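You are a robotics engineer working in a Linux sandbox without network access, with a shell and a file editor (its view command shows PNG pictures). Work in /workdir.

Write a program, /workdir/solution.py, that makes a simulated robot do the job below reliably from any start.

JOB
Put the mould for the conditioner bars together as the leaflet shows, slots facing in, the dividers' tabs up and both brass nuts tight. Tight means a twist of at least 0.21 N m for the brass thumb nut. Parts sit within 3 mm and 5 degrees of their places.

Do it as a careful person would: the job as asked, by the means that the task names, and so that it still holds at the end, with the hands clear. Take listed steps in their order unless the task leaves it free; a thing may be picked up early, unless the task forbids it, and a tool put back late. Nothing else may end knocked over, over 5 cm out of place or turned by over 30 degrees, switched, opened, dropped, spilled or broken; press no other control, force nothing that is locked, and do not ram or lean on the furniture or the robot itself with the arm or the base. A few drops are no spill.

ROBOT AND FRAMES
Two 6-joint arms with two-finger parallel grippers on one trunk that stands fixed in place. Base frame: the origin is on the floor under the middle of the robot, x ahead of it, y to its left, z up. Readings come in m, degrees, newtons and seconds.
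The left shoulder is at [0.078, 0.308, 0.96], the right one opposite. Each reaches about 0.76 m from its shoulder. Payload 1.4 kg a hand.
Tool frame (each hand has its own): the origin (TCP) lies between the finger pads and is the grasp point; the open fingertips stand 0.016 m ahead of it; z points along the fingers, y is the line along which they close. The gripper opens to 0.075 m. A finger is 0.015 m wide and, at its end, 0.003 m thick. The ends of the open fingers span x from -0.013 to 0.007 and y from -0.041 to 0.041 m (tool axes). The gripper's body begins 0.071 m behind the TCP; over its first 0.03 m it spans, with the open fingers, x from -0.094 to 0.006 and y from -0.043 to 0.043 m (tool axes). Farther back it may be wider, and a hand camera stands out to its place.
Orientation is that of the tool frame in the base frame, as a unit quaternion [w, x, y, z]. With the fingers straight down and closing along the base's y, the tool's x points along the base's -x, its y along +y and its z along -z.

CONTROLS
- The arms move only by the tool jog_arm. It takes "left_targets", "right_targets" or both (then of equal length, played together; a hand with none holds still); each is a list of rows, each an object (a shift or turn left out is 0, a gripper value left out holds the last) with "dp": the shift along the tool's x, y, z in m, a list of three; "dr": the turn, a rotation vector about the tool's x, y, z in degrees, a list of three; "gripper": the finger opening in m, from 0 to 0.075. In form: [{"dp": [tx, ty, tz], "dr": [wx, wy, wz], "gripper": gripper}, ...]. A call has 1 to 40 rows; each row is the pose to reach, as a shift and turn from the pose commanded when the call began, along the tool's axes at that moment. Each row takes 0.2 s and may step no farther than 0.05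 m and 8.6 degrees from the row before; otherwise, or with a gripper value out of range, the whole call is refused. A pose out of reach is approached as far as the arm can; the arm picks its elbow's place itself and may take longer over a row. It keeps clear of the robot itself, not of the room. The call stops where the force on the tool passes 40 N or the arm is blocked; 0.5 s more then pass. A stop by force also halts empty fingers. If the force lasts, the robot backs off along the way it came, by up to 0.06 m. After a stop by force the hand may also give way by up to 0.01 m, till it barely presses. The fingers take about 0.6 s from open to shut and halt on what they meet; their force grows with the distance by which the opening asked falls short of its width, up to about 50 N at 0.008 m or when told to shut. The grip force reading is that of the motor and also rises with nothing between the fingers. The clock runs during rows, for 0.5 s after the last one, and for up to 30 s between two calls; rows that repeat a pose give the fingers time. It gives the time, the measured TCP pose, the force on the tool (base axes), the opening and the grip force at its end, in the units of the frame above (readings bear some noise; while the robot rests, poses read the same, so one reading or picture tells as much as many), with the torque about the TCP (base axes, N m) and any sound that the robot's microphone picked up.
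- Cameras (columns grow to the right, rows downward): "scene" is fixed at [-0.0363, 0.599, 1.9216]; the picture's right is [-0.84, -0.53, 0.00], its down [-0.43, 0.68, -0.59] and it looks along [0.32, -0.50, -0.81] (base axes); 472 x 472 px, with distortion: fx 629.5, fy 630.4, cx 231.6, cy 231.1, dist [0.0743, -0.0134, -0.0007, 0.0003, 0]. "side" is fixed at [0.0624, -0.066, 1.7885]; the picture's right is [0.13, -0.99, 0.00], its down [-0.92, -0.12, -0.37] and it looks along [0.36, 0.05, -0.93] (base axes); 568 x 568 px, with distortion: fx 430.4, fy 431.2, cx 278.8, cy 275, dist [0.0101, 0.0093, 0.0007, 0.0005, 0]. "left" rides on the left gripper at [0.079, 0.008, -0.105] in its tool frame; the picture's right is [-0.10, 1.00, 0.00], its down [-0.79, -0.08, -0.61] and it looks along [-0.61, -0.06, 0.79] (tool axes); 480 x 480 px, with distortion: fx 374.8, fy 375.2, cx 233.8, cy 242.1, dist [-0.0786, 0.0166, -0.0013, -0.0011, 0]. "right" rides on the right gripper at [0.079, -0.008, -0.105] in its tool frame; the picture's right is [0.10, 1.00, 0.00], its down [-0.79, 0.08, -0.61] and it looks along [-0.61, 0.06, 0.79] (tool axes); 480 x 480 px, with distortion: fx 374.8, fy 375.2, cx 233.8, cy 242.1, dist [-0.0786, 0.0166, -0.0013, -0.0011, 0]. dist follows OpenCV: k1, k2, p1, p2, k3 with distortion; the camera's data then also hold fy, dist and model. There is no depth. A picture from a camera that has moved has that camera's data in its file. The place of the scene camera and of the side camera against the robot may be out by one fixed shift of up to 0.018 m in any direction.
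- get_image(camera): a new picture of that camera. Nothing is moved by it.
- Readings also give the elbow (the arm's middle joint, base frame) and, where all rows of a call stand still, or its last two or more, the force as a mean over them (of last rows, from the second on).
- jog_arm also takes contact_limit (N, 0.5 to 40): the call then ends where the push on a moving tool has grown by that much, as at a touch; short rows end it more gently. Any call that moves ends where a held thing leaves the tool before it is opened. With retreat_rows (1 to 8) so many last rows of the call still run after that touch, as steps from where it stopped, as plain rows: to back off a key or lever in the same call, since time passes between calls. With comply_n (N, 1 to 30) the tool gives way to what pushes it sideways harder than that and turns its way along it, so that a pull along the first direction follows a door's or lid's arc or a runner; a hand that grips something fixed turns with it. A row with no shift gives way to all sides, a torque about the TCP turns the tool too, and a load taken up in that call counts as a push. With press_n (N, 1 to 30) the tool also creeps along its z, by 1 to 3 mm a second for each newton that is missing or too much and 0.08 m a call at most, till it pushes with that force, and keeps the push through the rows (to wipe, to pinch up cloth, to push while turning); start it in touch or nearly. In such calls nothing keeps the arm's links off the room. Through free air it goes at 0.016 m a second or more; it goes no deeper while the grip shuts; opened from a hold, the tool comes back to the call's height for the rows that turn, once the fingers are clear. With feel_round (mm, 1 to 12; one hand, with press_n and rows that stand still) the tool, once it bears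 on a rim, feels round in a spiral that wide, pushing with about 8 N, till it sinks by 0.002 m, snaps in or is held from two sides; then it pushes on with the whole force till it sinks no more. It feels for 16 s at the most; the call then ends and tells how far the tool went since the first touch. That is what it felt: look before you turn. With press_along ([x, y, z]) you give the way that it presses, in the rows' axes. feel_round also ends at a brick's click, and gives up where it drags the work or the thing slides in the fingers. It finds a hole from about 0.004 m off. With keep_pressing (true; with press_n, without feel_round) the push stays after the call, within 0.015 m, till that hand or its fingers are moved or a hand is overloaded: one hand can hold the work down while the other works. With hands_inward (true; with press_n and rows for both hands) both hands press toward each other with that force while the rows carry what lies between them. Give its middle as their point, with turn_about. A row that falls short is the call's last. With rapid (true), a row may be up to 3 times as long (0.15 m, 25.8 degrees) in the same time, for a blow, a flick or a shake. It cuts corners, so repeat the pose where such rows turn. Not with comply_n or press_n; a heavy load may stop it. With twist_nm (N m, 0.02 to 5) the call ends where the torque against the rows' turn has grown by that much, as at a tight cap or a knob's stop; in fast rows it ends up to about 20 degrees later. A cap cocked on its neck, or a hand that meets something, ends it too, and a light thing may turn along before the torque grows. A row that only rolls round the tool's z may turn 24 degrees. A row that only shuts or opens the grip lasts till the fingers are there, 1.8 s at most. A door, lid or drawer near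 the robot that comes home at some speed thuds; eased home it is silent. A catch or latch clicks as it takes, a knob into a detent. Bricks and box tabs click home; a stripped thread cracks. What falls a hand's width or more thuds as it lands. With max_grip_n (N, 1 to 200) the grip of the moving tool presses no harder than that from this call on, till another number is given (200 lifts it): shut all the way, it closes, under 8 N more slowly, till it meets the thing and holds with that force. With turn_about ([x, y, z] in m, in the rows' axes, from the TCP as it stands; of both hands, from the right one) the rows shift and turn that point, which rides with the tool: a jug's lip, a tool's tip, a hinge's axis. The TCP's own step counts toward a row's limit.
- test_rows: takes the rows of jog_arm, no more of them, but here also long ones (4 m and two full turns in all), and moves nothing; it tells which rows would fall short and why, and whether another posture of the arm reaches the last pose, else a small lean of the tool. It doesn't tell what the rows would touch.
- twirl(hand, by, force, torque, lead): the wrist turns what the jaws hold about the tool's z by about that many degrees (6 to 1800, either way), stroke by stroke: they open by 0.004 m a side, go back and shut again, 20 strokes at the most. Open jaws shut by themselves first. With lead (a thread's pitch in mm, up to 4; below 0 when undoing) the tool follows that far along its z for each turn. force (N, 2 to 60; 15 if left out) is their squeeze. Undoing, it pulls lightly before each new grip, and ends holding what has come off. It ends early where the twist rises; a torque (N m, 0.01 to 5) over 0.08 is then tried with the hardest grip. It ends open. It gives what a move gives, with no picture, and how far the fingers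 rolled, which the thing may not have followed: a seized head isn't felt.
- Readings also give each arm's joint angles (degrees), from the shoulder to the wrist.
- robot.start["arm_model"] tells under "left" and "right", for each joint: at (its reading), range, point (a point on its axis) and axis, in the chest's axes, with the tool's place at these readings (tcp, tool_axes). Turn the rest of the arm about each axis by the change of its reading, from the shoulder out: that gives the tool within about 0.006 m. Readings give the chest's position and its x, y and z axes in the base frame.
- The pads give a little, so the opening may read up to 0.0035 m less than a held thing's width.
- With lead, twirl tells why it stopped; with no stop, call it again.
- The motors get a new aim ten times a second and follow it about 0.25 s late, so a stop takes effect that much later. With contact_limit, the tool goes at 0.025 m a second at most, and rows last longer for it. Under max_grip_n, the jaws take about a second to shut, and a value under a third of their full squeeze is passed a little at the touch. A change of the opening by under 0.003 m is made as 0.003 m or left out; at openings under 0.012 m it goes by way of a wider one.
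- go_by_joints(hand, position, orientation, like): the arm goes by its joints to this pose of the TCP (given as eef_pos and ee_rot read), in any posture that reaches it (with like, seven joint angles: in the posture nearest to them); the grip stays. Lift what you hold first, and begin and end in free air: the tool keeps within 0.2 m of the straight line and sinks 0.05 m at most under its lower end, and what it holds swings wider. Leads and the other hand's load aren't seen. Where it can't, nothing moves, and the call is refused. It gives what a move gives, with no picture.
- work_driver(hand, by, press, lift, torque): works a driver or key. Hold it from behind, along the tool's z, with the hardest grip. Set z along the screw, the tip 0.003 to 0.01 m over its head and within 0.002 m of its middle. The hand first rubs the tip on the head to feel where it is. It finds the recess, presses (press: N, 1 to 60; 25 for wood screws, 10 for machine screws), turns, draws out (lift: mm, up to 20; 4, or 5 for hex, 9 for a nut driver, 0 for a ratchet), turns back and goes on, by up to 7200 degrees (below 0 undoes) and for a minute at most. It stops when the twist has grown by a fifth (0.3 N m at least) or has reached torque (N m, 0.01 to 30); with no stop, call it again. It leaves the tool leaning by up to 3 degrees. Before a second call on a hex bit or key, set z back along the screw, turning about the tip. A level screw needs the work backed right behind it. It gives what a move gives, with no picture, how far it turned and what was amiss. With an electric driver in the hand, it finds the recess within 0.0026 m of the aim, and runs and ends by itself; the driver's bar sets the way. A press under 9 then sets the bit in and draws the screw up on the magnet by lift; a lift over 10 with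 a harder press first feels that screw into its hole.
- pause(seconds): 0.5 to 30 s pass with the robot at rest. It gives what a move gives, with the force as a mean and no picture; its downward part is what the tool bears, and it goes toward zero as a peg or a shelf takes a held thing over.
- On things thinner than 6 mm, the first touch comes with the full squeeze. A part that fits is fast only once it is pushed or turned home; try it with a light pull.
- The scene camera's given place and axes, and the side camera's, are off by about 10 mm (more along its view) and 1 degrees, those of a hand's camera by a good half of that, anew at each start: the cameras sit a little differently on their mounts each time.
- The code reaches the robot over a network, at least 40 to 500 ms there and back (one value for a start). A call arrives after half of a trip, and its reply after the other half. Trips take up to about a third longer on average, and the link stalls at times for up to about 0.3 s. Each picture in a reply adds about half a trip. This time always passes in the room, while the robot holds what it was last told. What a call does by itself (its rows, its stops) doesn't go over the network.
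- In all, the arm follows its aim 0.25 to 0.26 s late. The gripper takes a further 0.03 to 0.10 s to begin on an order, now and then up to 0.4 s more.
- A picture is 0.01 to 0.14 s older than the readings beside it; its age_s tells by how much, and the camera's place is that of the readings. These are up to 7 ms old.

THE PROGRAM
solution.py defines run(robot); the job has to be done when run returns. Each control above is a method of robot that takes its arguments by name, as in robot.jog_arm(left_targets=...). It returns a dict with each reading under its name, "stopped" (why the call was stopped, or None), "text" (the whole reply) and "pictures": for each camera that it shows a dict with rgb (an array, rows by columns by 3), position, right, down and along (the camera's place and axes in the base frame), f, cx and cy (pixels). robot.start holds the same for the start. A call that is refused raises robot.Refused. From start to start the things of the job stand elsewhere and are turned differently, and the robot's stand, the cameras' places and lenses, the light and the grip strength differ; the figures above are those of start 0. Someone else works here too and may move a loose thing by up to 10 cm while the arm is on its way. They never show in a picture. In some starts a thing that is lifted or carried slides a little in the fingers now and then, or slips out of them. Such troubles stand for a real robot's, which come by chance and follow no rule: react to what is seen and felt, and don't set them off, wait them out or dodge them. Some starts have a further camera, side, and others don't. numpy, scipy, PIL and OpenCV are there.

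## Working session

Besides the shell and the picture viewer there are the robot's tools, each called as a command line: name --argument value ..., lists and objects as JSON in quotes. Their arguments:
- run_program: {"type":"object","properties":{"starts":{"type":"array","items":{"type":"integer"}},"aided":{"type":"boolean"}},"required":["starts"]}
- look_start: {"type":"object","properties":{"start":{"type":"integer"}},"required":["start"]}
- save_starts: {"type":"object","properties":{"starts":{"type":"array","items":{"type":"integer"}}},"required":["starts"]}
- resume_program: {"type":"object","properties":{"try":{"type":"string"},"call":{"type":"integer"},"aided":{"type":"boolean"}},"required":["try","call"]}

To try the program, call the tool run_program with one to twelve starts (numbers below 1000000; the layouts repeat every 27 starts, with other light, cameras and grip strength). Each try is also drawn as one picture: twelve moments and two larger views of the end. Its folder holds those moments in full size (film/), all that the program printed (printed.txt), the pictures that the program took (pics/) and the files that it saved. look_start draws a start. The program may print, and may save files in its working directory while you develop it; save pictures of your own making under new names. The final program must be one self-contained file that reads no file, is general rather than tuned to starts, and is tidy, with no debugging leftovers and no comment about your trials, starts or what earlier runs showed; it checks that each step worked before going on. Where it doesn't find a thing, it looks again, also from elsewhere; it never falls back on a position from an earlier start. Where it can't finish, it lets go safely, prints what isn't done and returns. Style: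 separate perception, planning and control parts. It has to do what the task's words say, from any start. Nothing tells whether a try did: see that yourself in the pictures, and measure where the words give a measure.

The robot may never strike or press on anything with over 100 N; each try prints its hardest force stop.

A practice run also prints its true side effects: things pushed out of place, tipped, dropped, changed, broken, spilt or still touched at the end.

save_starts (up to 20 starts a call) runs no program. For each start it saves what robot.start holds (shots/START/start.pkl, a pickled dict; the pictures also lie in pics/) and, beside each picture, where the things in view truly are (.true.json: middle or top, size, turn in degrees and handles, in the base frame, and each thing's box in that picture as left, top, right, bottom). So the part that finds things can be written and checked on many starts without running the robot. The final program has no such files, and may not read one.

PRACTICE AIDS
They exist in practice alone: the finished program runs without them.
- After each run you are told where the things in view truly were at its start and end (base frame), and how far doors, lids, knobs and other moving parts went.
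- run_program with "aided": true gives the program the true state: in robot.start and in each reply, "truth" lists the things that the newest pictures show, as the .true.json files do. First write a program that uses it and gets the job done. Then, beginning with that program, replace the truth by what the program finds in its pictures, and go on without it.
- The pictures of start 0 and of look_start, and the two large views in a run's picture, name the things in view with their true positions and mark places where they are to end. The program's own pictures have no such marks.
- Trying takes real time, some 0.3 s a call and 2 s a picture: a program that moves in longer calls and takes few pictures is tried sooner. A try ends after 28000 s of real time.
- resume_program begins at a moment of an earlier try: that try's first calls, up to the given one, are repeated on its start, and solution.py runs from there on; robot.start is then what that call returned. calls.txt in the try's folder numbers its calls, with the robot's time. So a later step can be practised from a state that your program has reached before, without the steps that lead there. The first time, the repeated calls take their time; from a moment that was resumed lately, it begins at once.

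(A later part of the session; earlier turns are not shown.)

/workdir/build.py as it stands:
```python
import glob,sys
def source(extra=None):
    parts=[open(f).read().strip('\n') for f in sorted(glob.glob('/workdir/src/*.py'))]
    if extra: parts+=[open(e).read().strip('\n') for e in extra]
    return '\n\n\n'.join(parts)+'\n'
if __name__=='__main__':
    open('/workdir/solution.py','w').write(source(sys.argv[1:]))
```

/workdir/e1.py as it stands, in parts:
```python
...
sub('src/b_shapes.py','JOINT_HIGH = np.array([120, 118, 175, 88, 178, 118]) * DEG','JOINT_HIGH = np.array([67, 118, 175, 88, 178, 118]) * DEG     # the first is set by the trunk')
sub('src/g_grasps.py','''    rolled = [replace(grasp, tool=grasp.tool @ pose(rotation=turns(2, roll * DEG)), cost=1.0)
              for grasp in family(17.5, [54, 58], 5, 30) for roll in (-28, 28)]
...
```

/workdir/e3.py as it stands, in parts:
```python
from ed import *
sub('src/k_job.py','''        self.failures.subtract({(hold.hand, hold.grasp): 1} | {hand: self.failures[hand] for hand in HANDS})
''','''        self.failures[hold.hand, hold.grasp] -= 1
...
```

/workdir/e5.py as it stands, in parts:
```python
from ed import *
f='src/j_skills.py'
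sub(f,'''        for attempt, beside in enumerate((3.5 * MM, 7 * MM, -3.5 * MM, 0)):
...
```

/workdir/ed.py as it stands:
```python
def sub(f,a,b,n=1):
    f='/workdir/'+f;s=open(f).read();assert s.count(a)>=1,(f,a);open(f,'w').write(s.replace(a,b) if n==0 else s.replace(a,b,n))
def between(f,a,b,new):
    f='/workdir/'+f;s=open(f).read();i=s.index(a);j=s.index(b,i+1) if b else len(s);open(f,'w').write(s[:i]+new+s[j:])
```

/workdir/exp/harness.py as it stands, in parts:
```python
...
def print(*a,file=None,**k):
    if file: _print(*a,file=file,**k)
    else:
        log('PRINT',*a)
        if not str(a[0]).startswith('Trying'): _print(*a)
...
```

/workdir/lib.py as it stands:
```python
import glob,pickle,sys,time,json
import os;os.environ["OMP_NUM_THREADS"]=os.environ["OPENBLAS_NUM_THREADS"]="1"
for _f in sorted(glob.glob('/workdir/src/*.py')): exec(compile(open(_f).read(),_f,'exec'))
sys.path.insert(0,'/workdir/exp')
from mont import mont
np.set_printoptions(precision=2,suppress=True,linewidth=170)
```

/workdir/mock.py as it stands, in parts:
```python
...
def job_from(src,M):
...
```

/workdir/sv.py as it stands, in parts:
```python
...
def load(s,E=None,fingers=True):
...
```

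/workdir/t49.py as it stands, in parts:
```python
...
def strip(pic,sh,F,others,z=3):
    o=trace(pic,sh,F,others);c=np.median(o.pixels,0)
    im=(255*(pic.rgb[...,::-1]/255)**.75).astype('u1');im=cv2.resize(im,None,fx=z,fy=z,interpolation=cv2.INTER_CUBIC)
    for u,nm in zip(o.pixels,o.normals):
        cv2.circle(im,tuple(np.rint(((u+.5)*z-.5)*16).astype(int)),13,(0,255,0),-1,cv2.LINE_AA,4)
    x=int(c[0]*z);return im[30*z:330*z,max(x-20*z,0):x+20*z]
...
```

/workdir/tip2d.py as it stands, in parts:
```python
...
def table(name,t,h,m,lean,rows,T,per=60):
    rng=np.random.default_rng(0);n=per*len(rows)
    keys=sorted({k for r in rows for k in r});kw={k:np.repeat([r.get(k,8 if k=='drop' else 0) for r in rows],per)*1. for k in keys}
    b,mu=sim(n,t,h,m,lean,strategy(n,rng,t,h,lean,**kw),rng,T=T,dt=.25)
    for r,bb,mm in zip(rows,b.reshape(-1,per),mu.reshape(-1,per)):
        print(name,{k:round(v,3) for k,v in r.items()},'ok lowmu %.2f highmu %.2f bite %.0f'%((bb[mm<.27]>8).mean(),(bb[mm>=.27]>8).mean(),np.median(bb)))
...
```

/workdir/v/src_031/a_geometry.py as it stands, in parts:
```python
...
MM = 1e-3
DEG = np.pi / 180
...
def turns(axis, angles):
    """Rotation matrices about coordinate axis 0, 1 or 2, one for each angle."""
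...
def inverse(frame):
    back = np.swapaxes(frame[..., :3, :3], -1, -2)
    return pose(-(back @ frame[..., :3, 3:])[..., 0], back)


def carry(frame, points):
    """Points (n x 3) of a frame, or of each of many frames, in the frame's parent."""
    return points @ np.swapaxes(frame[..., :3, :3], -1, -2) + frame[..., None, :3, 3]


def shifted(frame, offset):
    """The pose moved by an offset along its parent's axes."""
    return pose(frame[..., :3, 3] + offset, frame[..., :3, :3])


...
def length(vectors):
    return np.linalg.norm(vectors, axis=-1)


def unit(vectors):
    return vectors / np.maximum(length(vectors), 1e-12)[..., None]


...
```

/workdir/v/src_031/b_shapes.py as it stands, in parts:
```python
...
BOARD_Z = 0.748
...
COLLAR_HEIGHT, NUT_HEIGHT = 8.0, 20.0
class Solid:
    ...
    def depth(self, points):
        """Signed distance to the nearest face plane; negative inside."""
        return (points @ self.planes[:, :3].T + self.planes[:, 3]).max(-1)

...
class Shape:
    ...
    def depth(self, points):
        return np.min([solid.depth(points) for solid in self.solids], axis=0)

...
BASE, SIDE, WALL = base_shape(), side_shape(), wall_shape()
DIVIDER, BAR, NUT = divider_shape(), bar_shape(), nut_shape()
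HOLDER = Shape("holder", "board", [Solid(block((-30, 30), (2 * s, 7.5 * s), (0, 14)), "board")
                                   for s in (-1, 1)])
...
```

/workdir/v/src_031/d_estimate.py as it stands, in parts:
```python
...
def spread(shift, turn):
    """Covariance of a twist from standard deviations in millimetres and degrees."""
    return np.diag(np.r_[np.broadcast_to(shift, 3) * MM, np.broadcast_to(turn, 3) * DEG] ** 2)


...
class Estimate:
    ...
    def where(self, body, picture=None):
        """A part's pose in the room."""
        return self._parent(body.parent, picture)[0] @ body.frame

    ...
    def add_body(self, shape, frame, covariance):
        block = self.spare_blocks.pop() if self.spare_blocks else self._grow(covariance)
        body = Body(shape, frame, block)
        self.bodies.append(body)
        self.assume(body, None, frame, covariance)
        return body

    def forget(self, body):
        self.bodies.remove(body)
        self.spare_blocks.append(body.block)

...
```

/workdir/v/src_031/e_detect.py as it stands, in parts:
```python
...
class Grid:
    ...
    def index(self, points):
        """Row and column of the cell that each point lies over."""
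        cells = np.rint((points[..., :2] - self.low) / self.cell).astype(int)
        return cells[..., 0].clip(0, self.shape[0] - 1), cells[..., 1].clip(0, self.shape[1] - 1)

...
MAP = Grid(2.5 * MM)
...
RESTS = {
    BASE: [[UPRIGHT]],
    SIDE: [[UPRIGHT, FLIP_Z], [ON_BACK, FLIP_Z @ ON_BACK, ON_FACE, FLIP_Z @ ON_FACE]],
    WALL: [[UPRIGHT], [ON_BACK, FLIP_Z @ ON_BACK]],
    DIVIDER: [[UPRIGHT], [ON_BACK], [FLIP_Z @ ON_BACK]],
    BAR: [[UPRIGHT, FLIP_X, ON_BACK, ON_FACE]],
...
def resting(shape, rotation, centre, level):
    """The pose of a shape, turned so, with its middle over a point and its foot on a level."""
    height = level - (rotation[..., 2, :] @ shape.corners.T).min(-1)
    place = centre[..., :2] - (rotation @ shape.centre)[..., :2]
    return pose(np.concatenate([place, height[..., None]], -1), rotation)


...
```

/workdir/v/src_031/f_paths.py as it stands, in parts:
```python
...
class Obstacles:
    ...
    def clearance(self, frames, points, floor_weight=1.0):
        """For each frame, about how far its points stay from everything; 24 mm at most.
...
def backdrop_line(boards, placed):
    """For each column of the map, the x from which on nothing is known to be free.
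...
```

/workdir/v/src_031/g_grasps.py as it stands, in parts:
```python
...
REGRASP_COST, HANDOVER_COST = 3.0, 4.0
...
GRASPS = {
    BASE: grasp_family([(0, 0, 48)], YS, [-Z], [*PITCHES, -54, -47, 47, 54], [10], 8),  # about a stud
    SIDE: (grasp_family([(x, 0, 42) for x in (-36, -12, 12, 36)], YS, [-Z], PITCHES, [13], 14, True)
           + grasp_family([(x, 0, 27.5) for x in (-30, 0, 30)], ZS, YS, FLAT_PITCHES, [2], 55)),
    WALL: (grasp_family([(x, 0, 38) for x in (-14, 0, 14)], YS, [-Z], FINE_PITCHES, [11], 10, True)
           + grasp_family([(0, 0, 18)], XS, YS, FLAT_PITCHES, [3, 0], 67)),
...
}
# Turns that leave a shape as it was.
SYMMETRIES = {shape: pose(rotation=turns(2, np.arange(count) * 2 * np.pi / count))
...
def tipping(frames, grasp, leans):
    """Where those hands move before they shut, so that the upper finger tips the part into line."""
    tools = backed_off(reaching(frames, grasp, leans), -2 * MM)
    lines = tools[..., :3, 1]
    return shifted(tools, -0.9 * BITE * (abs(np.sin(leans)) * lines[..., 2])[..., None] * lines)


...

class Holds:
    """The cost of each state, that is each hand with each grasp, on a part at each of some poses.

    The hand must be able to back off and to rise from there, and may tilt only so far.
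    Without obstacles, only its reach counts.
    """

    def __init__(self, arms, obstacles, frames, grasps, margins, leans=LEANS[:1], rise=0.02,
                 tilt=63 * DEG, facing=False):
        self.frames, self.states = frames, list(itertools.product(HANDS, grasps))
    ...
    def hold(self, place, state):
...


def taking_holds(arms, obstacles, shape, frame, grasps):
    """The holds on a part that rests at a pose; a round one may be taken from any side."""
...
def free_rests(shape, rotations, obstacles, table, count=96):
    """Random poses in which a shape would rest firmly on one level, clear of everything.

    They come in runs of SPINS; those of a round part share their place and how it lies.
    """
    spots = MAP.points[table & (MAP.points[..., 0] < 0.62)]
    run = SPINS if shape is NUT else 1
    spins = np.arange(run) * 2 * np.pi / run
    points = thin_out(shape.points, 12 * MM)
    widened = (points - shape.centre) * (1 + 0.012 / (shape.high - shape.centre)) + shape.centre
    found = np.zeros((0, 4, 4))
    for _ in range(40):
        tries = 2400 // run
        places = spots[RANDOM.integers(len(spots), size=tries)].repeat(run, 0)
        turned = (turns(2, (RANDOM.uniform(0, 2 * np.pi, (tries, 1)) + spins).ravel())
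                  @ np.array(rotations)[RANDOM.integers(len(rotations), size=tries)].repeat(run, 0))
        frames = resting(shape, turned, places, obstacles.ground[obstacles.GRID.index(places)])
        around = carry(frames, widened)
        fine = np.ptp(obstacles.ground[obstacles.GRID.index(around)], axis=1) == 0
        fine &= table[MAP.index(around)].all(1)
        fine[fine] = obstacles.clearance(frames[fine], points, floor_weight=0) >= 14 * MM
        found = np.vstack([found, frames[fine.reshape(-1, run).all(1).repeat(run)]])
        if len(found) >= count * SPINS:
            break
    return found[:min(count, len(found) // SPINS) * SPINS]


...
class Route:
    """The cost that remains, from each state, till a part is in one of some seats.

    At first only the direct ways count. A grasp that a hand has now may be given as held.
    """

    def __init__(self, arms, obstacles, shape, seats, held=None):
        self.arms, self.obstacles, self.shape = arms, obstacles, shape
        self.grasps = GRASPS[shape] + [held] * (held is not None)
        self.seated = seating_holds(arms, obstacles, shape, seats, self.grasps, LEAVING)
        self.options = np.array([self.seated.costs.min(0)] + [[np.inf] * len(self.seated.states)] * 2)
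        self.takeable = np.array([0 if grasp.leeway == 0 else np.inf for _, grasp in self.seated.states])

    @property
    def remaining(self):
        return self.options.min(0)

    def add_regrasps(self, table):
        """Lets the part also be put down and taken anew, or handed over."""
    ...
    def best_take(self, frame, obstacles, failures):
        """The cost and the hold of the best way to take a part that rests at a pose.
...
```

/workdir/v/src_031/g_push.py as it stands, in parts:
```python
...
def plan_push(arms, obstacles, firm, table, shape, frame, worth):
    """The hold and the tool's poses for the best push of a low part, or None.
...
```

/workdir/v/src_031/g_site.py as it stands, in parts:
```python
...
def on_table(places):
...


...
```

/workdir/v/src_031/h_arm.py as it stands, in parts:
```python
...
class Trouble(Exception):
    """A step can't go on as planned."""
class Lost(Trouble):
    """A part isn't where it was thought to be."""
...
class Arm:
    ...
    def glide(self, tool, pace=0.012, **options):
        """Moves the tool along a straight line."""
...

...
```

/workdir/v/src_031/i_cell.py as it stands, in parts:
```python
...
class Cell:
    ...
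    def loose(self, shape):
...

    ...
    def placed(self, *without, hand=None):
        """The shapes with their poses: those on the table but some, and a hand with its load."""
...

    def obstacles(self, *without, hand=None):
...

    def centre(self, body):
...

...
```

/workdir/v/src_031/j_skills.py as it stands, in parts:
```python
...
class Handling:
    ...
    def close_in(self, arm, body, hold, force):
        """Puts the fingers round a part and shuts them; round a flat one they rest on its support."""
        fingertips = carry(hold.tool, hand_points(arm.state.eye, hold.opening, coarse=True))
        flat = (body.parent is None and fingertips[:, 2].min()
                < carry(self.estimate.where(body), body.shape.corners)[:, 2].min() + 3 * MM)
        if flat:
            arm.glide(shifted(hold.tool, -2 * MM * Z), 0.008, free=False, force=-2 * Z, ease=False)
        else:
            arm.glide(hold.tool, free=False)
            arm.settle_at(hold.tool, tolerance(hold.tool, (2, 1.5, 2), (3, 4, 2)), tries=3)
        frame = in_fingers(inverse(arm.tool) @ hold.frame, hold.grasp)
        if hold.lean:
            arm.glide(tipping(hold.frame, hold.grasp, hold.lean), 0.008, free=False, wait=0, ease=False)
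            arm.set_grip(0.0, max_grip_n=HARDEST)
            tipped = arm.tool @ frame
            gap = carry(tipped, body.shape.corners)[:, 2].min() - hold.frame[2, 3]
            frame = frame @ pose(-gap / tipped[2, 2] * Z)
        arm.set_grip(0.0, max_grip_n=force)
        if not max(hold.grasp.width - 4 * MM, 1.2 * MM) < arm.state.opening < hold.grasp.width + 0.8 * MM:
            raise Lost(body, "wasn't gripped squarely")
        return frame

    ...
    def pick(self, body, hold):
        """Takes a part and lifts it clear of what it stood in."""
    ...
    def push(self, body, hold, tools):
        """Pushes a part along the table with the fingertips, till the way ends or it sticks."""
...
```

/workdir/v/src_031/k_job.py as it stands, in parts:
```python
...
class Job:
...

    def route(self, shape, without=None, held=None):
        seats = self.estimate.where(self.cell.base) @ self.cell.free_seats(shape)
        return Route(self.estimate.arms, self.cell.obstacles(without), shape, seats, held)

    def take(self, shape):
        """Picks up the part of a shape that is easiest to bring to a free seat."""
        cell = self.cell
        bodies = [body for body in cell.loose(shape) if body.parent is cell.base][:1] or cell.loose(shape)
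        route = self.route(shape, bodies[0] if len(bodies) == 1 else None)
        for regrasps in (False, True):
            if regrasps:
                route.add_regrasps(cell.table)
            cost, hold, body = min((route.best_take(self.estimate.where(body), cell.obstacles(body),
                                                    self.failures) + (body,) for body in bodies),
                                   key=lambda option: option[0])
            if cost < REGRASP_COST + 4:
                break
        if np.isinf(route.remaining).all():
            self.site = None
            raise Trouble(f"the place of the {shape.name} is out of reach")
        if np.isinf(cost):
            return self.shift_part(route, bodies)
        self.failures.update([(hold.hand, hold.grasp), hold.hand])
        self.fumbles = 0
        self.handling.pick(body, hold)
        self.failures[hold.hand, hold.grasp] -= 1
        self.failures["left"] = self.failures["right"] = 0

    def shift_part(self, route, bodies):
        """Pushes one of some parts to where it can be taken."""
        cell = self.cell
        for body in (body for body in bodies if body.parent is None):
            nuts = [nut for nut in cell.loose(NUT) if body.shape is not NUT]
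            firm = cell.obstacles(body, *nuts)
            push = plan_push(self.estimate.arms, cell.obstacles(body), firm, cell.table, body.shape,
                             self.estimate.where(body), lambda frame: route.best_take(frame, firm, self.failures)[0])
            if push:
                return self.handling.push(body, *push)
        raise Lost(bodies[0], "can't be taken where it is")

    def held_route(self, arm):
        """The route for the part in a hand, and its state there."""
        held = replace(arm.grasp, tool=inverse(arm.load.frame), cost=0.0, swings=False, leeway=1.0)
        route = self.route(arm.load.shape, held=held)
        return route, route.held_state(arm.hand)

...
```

View /workdir/v/a.png

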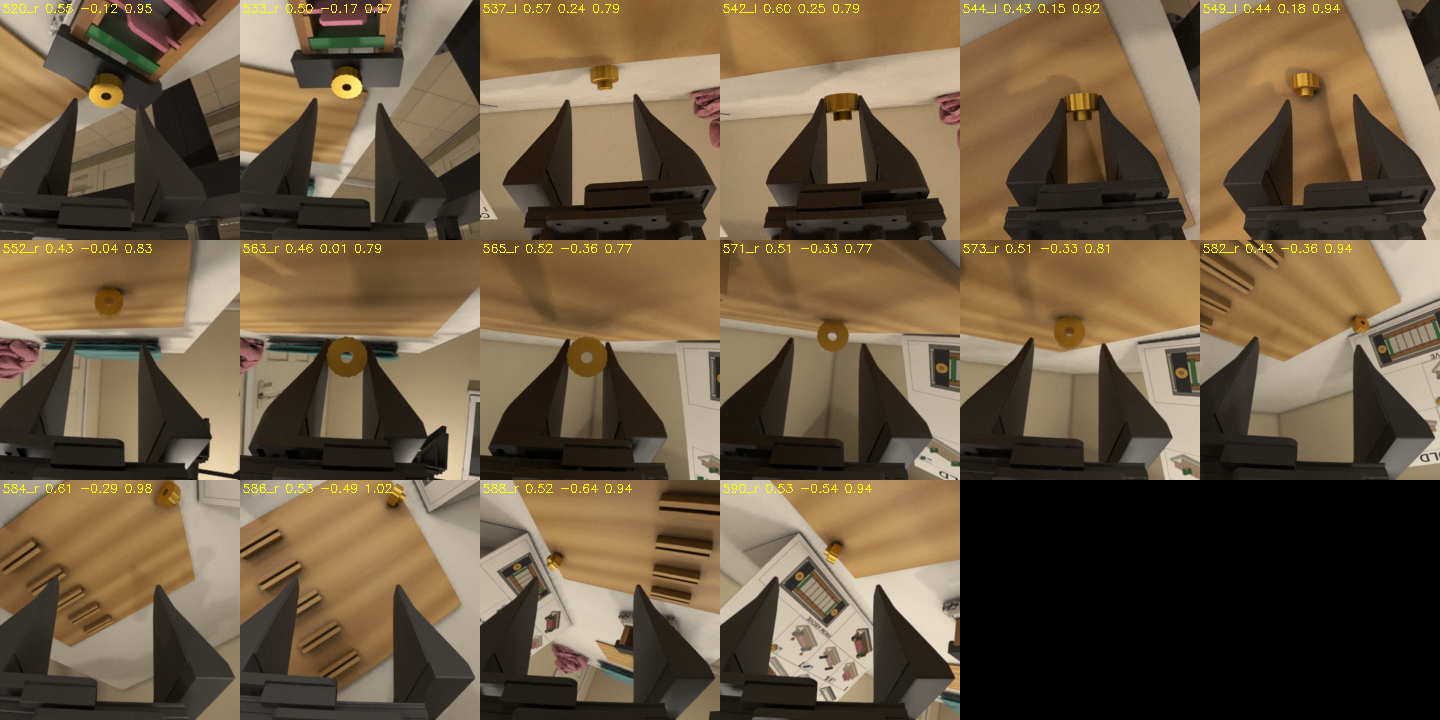

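View /workdir/runs/031_start61/film.png

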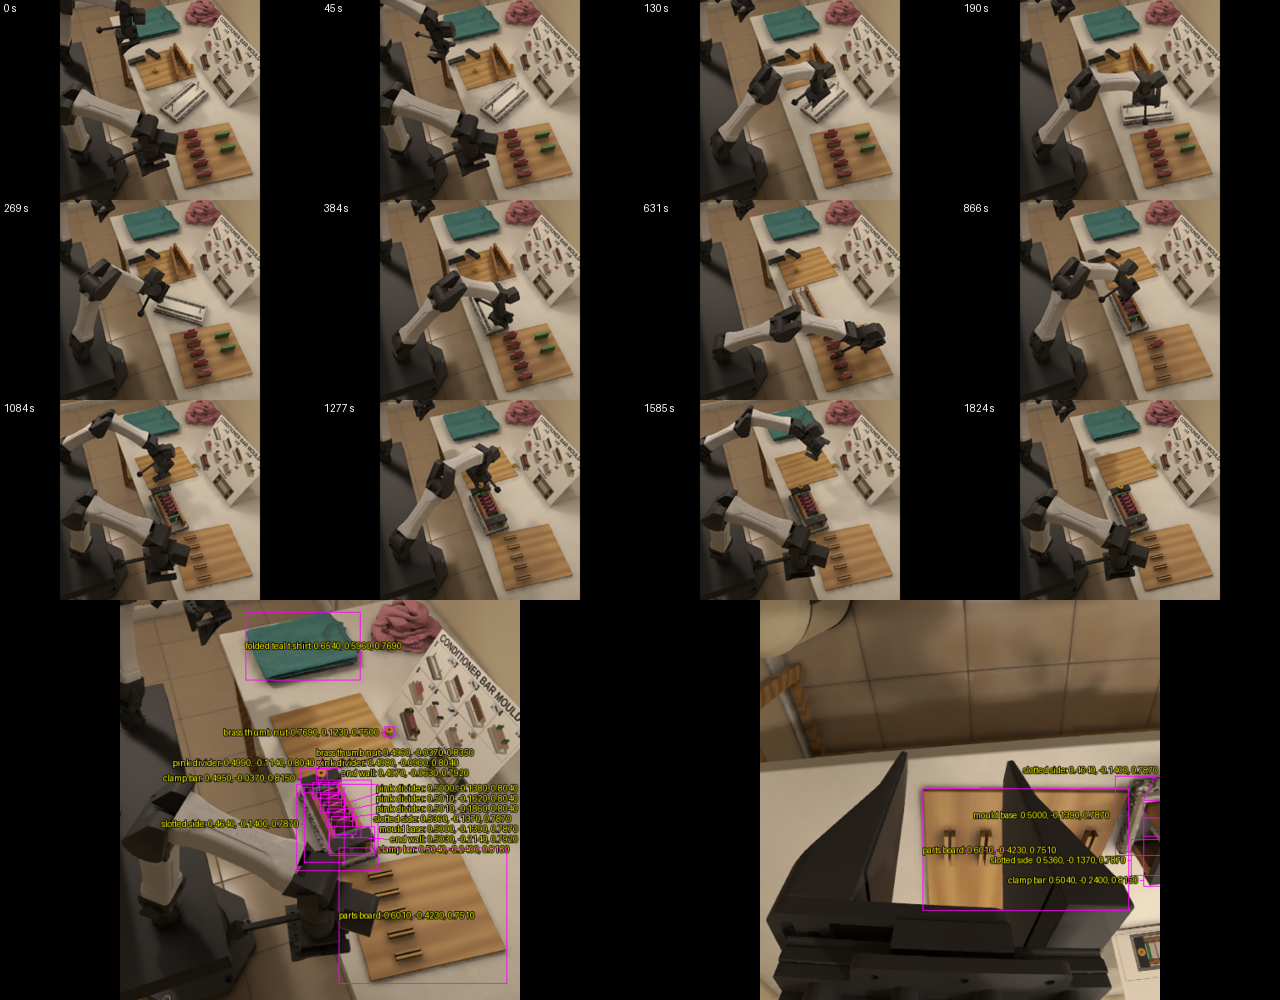

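```bash
cd /workdir; cat > t63.py <<'E'
import glob,cv2,json,numpy as np
run='031_start61';ims=[]
for f in sorted(glob.glob(f'runs/{run}/pics/*.png')):
    n=int(f.split('/')[-1][:3]);j=json.load(open(f[:-3]+'json'))
    if not 100<n<330: continue
    d=np.array([.755,.12,.758])-j['position'];z=d@j['along'];F=j.get('f',j.get('fx'));u=j['cx']+F*(d@j['right'])/z;v=j['cy']+F*(d@j['down'])/z
    if 0<z<.33 and -40<u<520 and -40<v<520:
        im=cv2.resize(cv2.imread(f),(360,360),interpolation=cv2.INTER_AREA);cv2.putText(im,f.split('/')[-1][:5],(2,12),0,.5,(0,255,255),1);ims.append(im)
ims=ims[:12]
while len(ims)%4: ims.append(0*ims[0])
cv2.imwrite('v/a.png',np.vstack([np.hstack(ims[i:i+4]) for i in range(0,len(ims),4)]))
E
python3 t63.py; cat > t64.py <<'E'
from t30 import *
job=job_from('runs/021_start3/ck51.pkl',[0]);c=job.cell;E=c.estimate
for b in list(E.bodies):
    if b.shape not in(BASE,NUT,HOLDER): E.forget(b)
c.base.frame=on_table(np.array([.494,-.156,-70*DEG]))
b=max(c.loose(NUT),key=lambda b:c.centre(b)[0]);print([ (R[0].round(2)) for R in RESTS[NUT]])
r=job.route(NUT,b);r.add_regrasps(c.table)
for yaw in range(0,360,45):
    R=turns(2,yaw*DEG)@RESTS[NUT][2][0];b.frame=resting(NUT,R[None],np.array([[.702,-.422,0]]),np.array([BOARD_Z]))[0];c.backdrop=np.maximum(c.backdrop,backdrop_line(c.finder.boards,c.placed()))
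    o=c.obstacles(b);cost,h=r.best_take(b.frame,o,Counter());H=taking_holds(E.arms,None,NUT,b.frame,r.grasps)
    p=plan_push(E.arms,o,o,c.table,NUT,b.frame,lambda f:r.best_take(f,o,Counter())[0]) if np.isinf(cost) else 0
    print(yaw,b.frame[:3,2].round(2),cost,np.isfinite(H.costs).sum(),np.isfinite(taking_holds(E.arms,o,NUT,b.frame,r.grasps).costs).sum(),p and hs(p[0]),c.table[MAP.index(b.frame[None,:3,3])],flush=True)
E
timeout 100 python3 t64.py
```

```text
[array([[1., 0., 0.],
       [0., 1., 0.],
       [0., 0., 1.]])]
Traceback (most recent call last):
  File "/workdir/t64.py", line 9, in <module>
    R=turns(2,yaw*DEG)@RESTS[NUT][2][0];b.frame=resting(NUT,R[None],np.array([[.702,-.422,0]]),np.array([BOARD_Z]))[0];c.backdrop=np.maximum(c.backdrop,backdrop_line(c.finder.boards,c.placed()))
                       ~~~~~~~~~~^^^
IndexError: list index out of range
```

View /workdir/v/a.png

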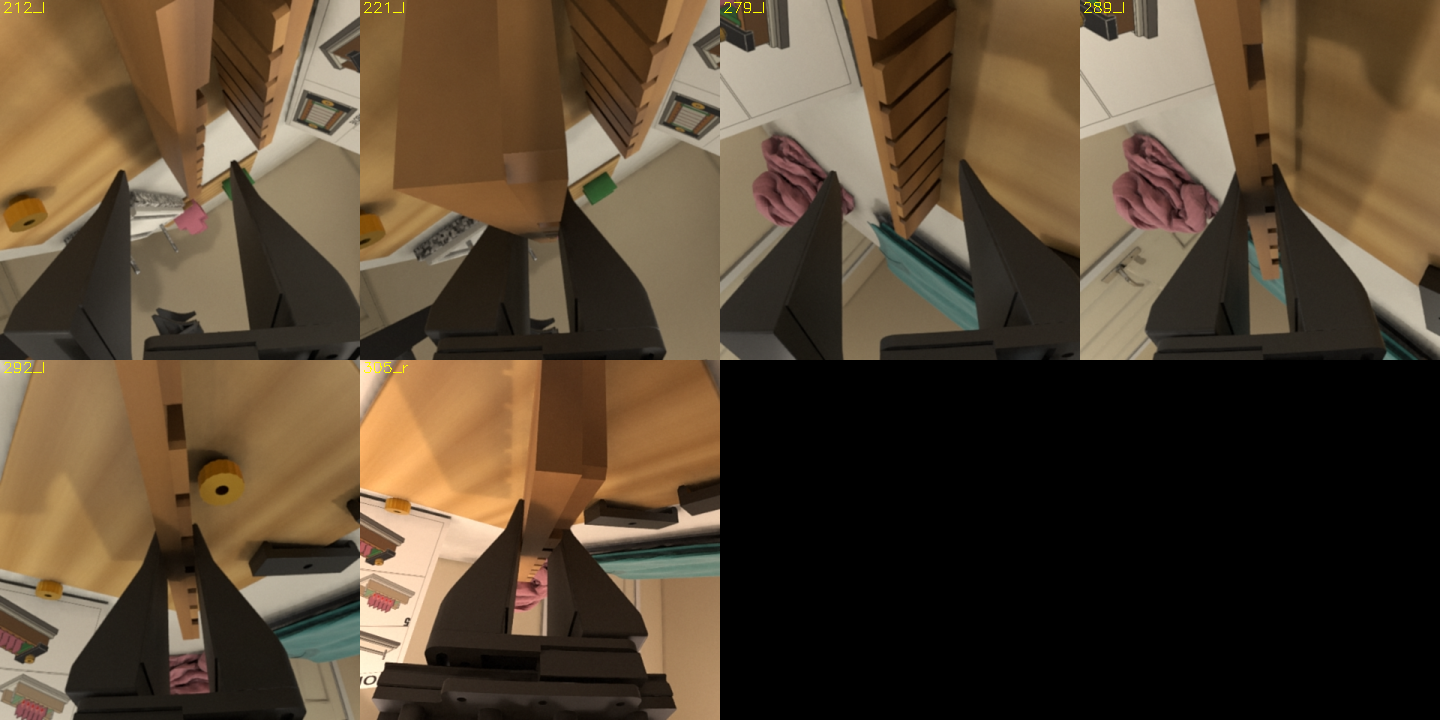

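```bash
cd /workdir; grep -n -A9 "^RESTS" src/*.py | cut -c1-170; sed -i 's/RESTS\[NUT\]\[2\]\[0\]/[R for g in RESTS[NUT] for R in g if .3<R[2,2]<.9][0]/; s/range(0,360,45)/range(0,360,60)/' t64.py; cat > t65.py <<'E'
from t30 import *
job=job_from('runs/028_start34/ck52.pkl',[0]);c=job.cell;E=c.estimate
near,far=sorted(c.loose(SIDE),key=lambda b:c.centre(b)[0]);E.forget(near);F=E.where(far);o=c.obstacles(far)
H=taking_holds(E.arms,o,SIDE,F,GRASPS[SIDE]);nut=max(c.loose(NUT),key=lambda b:c.centre(b)[0])
for s in np.argsort(H.costs[0])[:10]:
    if np.isinf(H.costs[0,s]): break
    h=H.hold(0,s);T=tipping(h.frame,h.grasp,h.lean)@inverse(h.grasp.tool)
    foot=carry(T,np.array([[0,7,0],[0,-7,0]])*MM)
    print(hs(h),H.costs[0,s].round(1),'foot',((foot-F[:3,3])/MM).round()[:,[0,2]].ravel(),'gap',(SIDE.depth(carry(inverse(T)@E.where(nut),NUT.points)).min()/MM).round())
E
export OMP_NUM_THREADS=1; (timeout 60 python3 t65.py > v/s1.txt 2>&1 &); timeout 70 python3 t64.py; cat v/s1.txt
```

```text
src/e_detect.py:29:RESTS = {
src/e_detect.py-30-    BASE: [[UPRIGHT]],
src/e_detect.py-31-    SIDE: [[UPRIGHT, FLIP_Z], [ON_BACK, FLIP_Z @ ON_BACK, ON_FACE, FLIP_Z @ ON_FACE]],
src/e_detect.py-32-    WALL: [[UPRIGHT], [ON_BACK, FLIP_Z @ ON_BACK]],
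src/e_detect.py-33-    DIVIDER: [[UPRIGHT], [ON_BACK], [FLIP_Z @ ON_BACK]],
src/e_detect.py-34-    BAR: [[UPRIGHT, FLIP_X, ON_BACK, ON_FACE]],
src/e_detect.py-35-    NUT: [[UPRIGHT, FLIP_X] + [turns(2, yaw * DEG) @ turns(1, tilt * DEG)
src/e_detect.py-36-                               for tilt in (53, 90) for yaw in range(0, 360, 30)]],
src/e_detect.py-37-}
src/e_detect.py-38-
[array([[1., 0., 0.],
       [0., 1., 0.],
       [0., 0., 1.]])]
0 [0.8 0.  0.6] 7.478734792768996 30 14 0 [ True]
60 [0.4  0.69 0.6 ] 11.432872139613373 13 1 0 [ True]
120 [-0.4   0.69  0.6 ] 10.96540464339673 12 3 0 [ True]
180 [-0.8  0.   0.6] 1.9628038228228823 33 8 0 [ True]
240 [-0.4  -0.69  0.6 ] 10.965157490366973 8 2 0 [ True]
300 [ 0.4  -0.69  0.6 ] 8.111586131942214 18 4 0 [ True]
left c[12.  0. 42.] tilt 35 lean 35 open 56 at [711. 184. 749.] 0.9 foot [12. -4. 23.  4.] gap 4.0
left c[12.  0. 42.] tilt 40 lean -35 open 56 at [711. 184. 749.] 0.9 foot [11. -4. 23.  4.] gap 4.0
left c[12.  0. 42.] tilt 36 lean 35 open 56 at [711. 184. 749.] 0.9 foot [12. -4. 23.  4.] gap 4.0
left c[12.  0. 42.] tilt 45 lean -35 open 56 at [711. 184. 749.] 1.0 foot [11. -3. 23.  5.] gap 4.0
left c[-12.   0.  42.] tilt 36 lean 35 open 56 at [711. 184. 749.] 1.0 foot [11. -4. 23.  4.] gap 4.0
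left c[-12.   0.  42.] tilt 35 lean 35 open 56 at [711. 184. 749.] 1.0 foot [11. -4. 23.  4.] gap 4.0
left c[-12.   0.  42.] tilt 40 lean -35 open 56 at [711. 184. 749.] 1.0 foot [11. -4. 23.  4.] gap 4.0
left c[-12.   0.  42.] tilt 45 lean -35 open 56 at [711. 184. 749.] 1.0 foot [11. -3. 23.  5.] gap 4.0
left c[12.  0. 42.] tilt 36 lean 35 open 56 at [711. 184. 749.] 1.0 foot [12. -4. 23.  4.] gap 4.0
left c[12.  0. 42.] tilt 36 lean -35 open 56 at [711. 184. 749.] 1.0 foot [12. -4. 23.  4.] gap 4.0
```

```bash
cd /workdir; cat > e6.py <<'E'
from ed import *
g='src/g_grasps.py'
sub(g,'''    spots = MAP.points[table & (MAP.points[..., 0] < 0.62)]
''','''    spots = MAP.points[table & (MAP.points[..., 0] < (0.56 if shape is NUT else 0.62))]     # a nut may roll
''')
sub(g,'''    At first only the direct ways count. A grasp that a hand has now may be given as held.
    """

    def __init__(self, arms, obstacles, shape, seats, held=None):
        self.arms, self.obstacles, self.shape = arms, obstacles, shape
        self.grasps = GRASPS[shape] + [held] * (held is not None)
''','''    At first only the direct ways count. Further grasps to begin with may be given;
    one that a hand has now comes last.
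    """

    def __init__(self, arms, obstacles, shape, seats, further=()):
        self.arms, self.obstacles, self.shape = arms, obstacles, shape
        self.grasps = GRASPS[shape] + list(further)
''')
k='src/k_job.py'
sub(k,'''    def route(self, shape, without=None, held=None):''','''    def route(self, shape, without=None, further=()):''')
sub(k,'shape, seats, held)','shape, seats, further)')
sub(k,'held=held)','further=[held])')
between(k,'    def take(self, shape):','    def shift_part','''    def take(self, shape):
        """Picks up the part of a shape that is easiest to bring to a free seat.

        Where none can be taken, one is pushed; the last resort is a grasp with less room about it.
        """
        cell = self.cell
        bodies = [body for body in cell.loose(shape) if body.parent is cell.base][:1] or cell.loose(shape)
        route, cost, hold, body = self.easiest(bodies)
        if np.isinf(route.remaining).all():
            self.site = None
            raise Trouble(f"the place of the {shape.name} is out of reach")
        if np.isinf(cost):
            if self.shift_part(route, bodies):
                return
            _, cost, hold, body = self.easiest(bodies, CRAMPED[shape])
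            if np.isinf(cost):
                raise Lost(body, "can't be taken where it is")
        self.failures.update([(hold.hand, hold.grasp), hold.hand])
        self.fumbles = 0
        self.handling.pick(body, hold)
        self.failures[hold.hand, hold.grasp] -= 1
        self.failures["left"] = self.failures["right"] = 0

    def easiest(self, bodies, further=()):
        """The route for some like parts, the least cost along it, and the hold and part that begin it."""
        route = self.route(bodies[0].shape, bodies[0] if len(bodies) == 1 else None, further)
        for regrasps in (False, True):
            if regrasps:
                route.add_regrasps(self.cell.table)
            cost, hold, body = min((route.best_take(self.estimate.where(body), self.cell.obstacles(body),
                                                    self.failures) + (body,) for body in bodies),
                                   key=lambda option: option[0])
            if cost < REGRASP_COST + 4:
                break
        return route, cost, hold, body

''')
sub(k,'"""Pushes one of some parts to where it can be taken."""','"""Pushes one of some parts to where it can be taken; tells whether there was a way."""')
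sub(k,'''                return self.handling.push(body, *push)
        raise Lost(bodies[0], "can't be taken where it is")
''','''                self.handling.push(body, *push)
                return True
        return False
''')
sub(g,'''# Turns that leave a shape as it was.''','''CRAMPED = {shape: [replace(grasp, leeway=0.9) for grasp in grasps] for shape, grasps in GRASPS.items()}
# Turns that leave a shape as it was.''')
j='src/j_skills.py'
sub(j,'''            arm.glide(tipping(hold.frame, hold.grasp, hold.lean), 0.008, free=False, wait=0, ease=False)
''','''            tool = sparing_foot(hold, body.shape, self.cell.obstacles(body))
            arm.glide(tool, 0.008, free=False, wait=0, ease=False)
''')
sub(g,'''class Holds:
''','''def sparing_foot(hold, shape, obstacles):
    """Where a leaning hand shuts: drawn farther back if the part's foot would swing out against something."""
    tool = tipping(hold.frame, hold.grasp, hold.lean)
    foot = shape.points[shape.points[:, 2] < NUT_HEIGHT * MM]
    room = obstacles.clearance((tool @ inverse(hold.grasp.tool))[None], foot, floor_weight=0)[0]
    return shifted(tool, np.clip(8 * MM - room, 0, 7 * MM) * unit(-tool[2, 1] * tool[:3, 1] * (1, 1, 0)))


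class Holds:
''')
E
python3 e6.py; python3 build.py; cat > t66.py <<'E'
from t30 import *
job=job_from('runs/021_start3/ck51.pkl',[0]);c=job.cell;E=c.estimate
for b in list(E.bodies):
    if b.in_holder: E.add_body(HOLDER,b.frame,spread(1,1))
    if b.shape not in(BASE,NUT,HOLDER): E.forget(b)
c.base.frame=on_table(np.array([.494,-.156,-70*DEG]))
b=max(c.loose(NUT),key=lambda b:c.centre(b)[0]);t=time.time()
r=job.route(NUT,b);r.add_regrasps(c.table);r2=job.route(NUT,b,CRAMPED[NUT]);r2.add_regrasps(c.table);print(time.time()-t)
for yaw in range(0,360,30):
  out=[]
  for x in(.69,.705,.72):
    R=turns(2,yaw*DEG)@turns(1,53*DEG);b.frame=resting(NUT,R[None],np.array([[x,-.422,0]]),np.array([BOARD_Z]))[0];c.backdrop=np.maximum(c.backdrop,backdrop_line(c.finder.boards,c.placed()))
    o=c.obstacles(b);out+=['%.0f/%.0f'%(r.best_take(b.frame,o,Counter())[0],r2.best_take(b.frame,o,Counter())[0])]
  print(yaw,out,flush=True)
p=plan_push(E.arms,o,o,c.table,NUT,shifted(b.frame,-.018*X),lambda f:r.best_take(f,o,Counter())[0]);print(p and hs(p[0]))
E
cat >> t65.py <<'E'
h=H.hold(0,H.costs[0].argmin());print(((sparing_foot(h,SIDE,o)-tipping(h.frame,h.grasp,h.lean))[:3,3]/MM).round(1))
import glob
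for f in sorted(glob.glob('runs/028_*/log.txt')):
    for l in open(f):
        if '] PICK' in l and ' lean 0 ' not in l:
            job=job_from(f[:-7]+'ck%s.pkl'%l.split()[0][1:-1],[0]);c=job.cell;p=np.array(l.split(' at ')[1].strip(' []\n').split(),float)*MM
            b=min(c.loose(SIDE)+c.loose(WALL),key=lambda b:length(b.frame[:3,3]-p));o=c.obstacles(b);H=taking_holds(c.estimate.arms,o,b.shape,b.frame,GRASPS[b.shape]);h=H.hold(0,H.costs[0].argmin())
            if h.lean: print(f[9:16],b.shape.name[:4],round(h.lean/DEG),round(length((sparing_foot(h,b.shape,o)-tipping(h.frame,h.grasp,h.lean))[:3,3])/MM),end='; ',flush=True)
E
export OMP_NUM_THREADS=1; (timeout 45 python3 t65.py > v/s1.txt 2>&1 &); timeout 60 python3 t66.py; tail -n +11 v/s1.txt
```

```text
18.4187650680542
0 ['7/8', '8/8', '8/8']
30 ['8/8', 'inf/inf', 'inf/inf']
60 ['14/12', 'inf/inf', 'inf/inf']
90 ['10/6', '11/6', '9/6']
120 ['2/2', '11/7', '11/11']
150 ['2/2', '2/2', '2/2']
180 ['3/2', '2/2', '2/2']
210 ['2/2', '2/2', '11/11']
240 ['9/6', '11/6', '11/8']
270 ['11/9', '11/9', 'inf/13']
300 ['8/9', '8/9', '8/9']
330 ['7/8', '8/8', '8/8']
None
[-7.  -0.1  0. ]
start29 side -10 0; start29 side -28 0; start34 side 28 6; start34 side 35 7; start34 end  -28 0; start34 end  -20 0; start35 side -20 0; start35 side -28 0; start37 side -20 0; start37 side 35 0; start37 end  -10 0; start39 side -10 0; start42 side 20 0; start42 side 41 0; start42 side 41 0; start42 end  10 0; start45 side -20 0; start45 side -28 0; start47 side -10 0; start47 side 20 0; start49 side 20 0; start49 side 35 0; start50 side -10 0; start50 side 28 0; 
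```

```bash
cd /workdir && python3 build.py && wc -l solution.py && python3 -c "import solution" && OMP_NUM_THREADS=1 timeout 150 python3 mock.py t20 2>&1 | tail -30
```

```text
3413 solution.py
The mould is assembled.
t20 sim 809 cpu 40 {'DRAG': 0, 'PICK': 14, 'PUT_DOWN': 1, 'HAND_OVER': 0, 'PUSH': 0, 'TROUBLE': 0, 'MOCK': 1}
```

```bash
cd /workdir && diff v/solution_031.py solution.py
```

```text
1733a1734
> CRAMPED = {shape: [replace(grasp, leeway=0.9) for grasp in grasps] for shape, grasps in GRASPS.items()}
1798a1800,1807
> def sparing_foot(hold, shape, obstacles):
>     """Where a leaning hand shuts: drawn farther back if the part's foot would swing out against something."""
>     tool = tipping(hold.frame, hold.grasp, hold.lean)
>     foot = shape.points[shape.points[:, 2] < NUT_HEIGHT * MM]
>     room = obstacles.clearance((tool @ inverse(hold.grasp.tool))[None], foot, floor_weight=0)[0]
>     return shifted(tool, np.clip(8 * MM - room, 0, 7 * MM) * unit(-tool[2, 1] * tool[:3, 1] * (1, 1, 0)))
> 
> 
1883c1892
<     spots = MAP.points[table & (MAP.points[..., 0] < 0.62)]
---
>     spots = MAP.points[table & (MAP.points[..., 0] < (0.56 if shape is NUT else 0.62))]     # a nut may roll
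1927c1936,1937
<     At first only the direct ways count. A grasp that a hand has now may be given as held.
---
>     At first only the direct ways count. Further grasps to begin with may be given;
>     one that a hand has now comes last.
1930c1940
<     def __init__(self, arms, obstacles, shape, seats, held=None):
---
>     def __init__(self, arms, obstacles, shape, seats, further=()):
1932c1942
<         self.grasps = GRASPS[shape] + [held] * (held is not None)
---
>         self.grasps = GRASPS[shape] + list(further)
2807c2817,2818
<             arm.glide(tipping(hold.frame, hold.grasp, hold.lean), 0.008, free=False, wait=0, ease=False)
---
>             tool = sparing_foot(hold, body.shape, self.cell.obstacles(body))
>             arm.glide(tool, 0.008, free=False, wait=0, ease=False)
3294c3305
<     def route(self, shape, without=None, held=None):
---
>     def route(self, shape, without=None, further=()):
3296c3307
<         return Route(self.estimate.arms, self.cell.obstacles(without), shape, seats, held)
---
>         return Route(self.estimate.arms, self.cell.obstacles(without), shape, seats, further)
3299c3310,3313
<         """Picks up the part of a shape that is easiest to bring to a free seat."""
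---
>         """Picks up the part of a shape that is easiest to bring to a free seat.
> 
>         Where none can be taken, one is pushed; the last resort is a grasp with less room about it.
>         """
3302,3310c3316
<         route = self.route(shape, bodies[0] if len(bodies) == 1 else None)
<         for regrasps in (False, True):
<             if regrasps:
<                 route.add_regrasps(cell.table)
<             cost, hold, body = min((route.best_take(self.estimate.where(body), cell.obstacles(body),
<                                                     self.failures) + (body,) for body in bodies),
<                                    key=lambda option: option[0])
<             if cost < REGRASP_COST + 4:
<                 break
---
>         route, cost, hold, body = self.easiest(bodies)
3315c3321,3325
<             return self.shift_part(route, bodies)
---
>             if self.shift_part(route, bodies):
>                 return
>             _, cost, hold, body = self.easiest(bodies, CRAMPED[shape])
>             if np.isinf(cost):
>                 raise Lost(body, "can't be taken where it is")
3321a3332,3344
>     def easiest(self, bodies, further=()):
>         """The route for some like parts, the least cost along it, and the hold and part that begin it."""
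>         route = self.route(bodies[0].shape, bodies[0] if len(bodies) == 1 else None, further)
>         for regrasps in (False, True):
>             if regrasps:
>                 route.add_regrasps(self.cell.table)
>             cost, hold, body = min((route.best_take(self.estimate.where(body), self.cell.obstacles(body),
>                                                     self.failures) + (body,) for body in bodies),
>                                    key=lambda option: option[0])
>             if cost < REGRASP_COST + 4:
>                 break
>         return route, cost, hold, body
> 
3323c3346
<         """Pushes one of some parts to where it can be taken."""
---
>         """Pushes one of some parts to where it can be taken; tells whether there was a way."""
3331,3332c3354,3356
<                 return self.handling.push(body, *push)
<         raise Lost(bodies[0], "can't be taken where it is")
---
>                 self.handling.push(body, *push)
>                 return True
>         return False
3337c3361
<         route = self.route(arm.load.shape, held=held)
---
>         route = self.route(arm.load.shape, further=[held])
```

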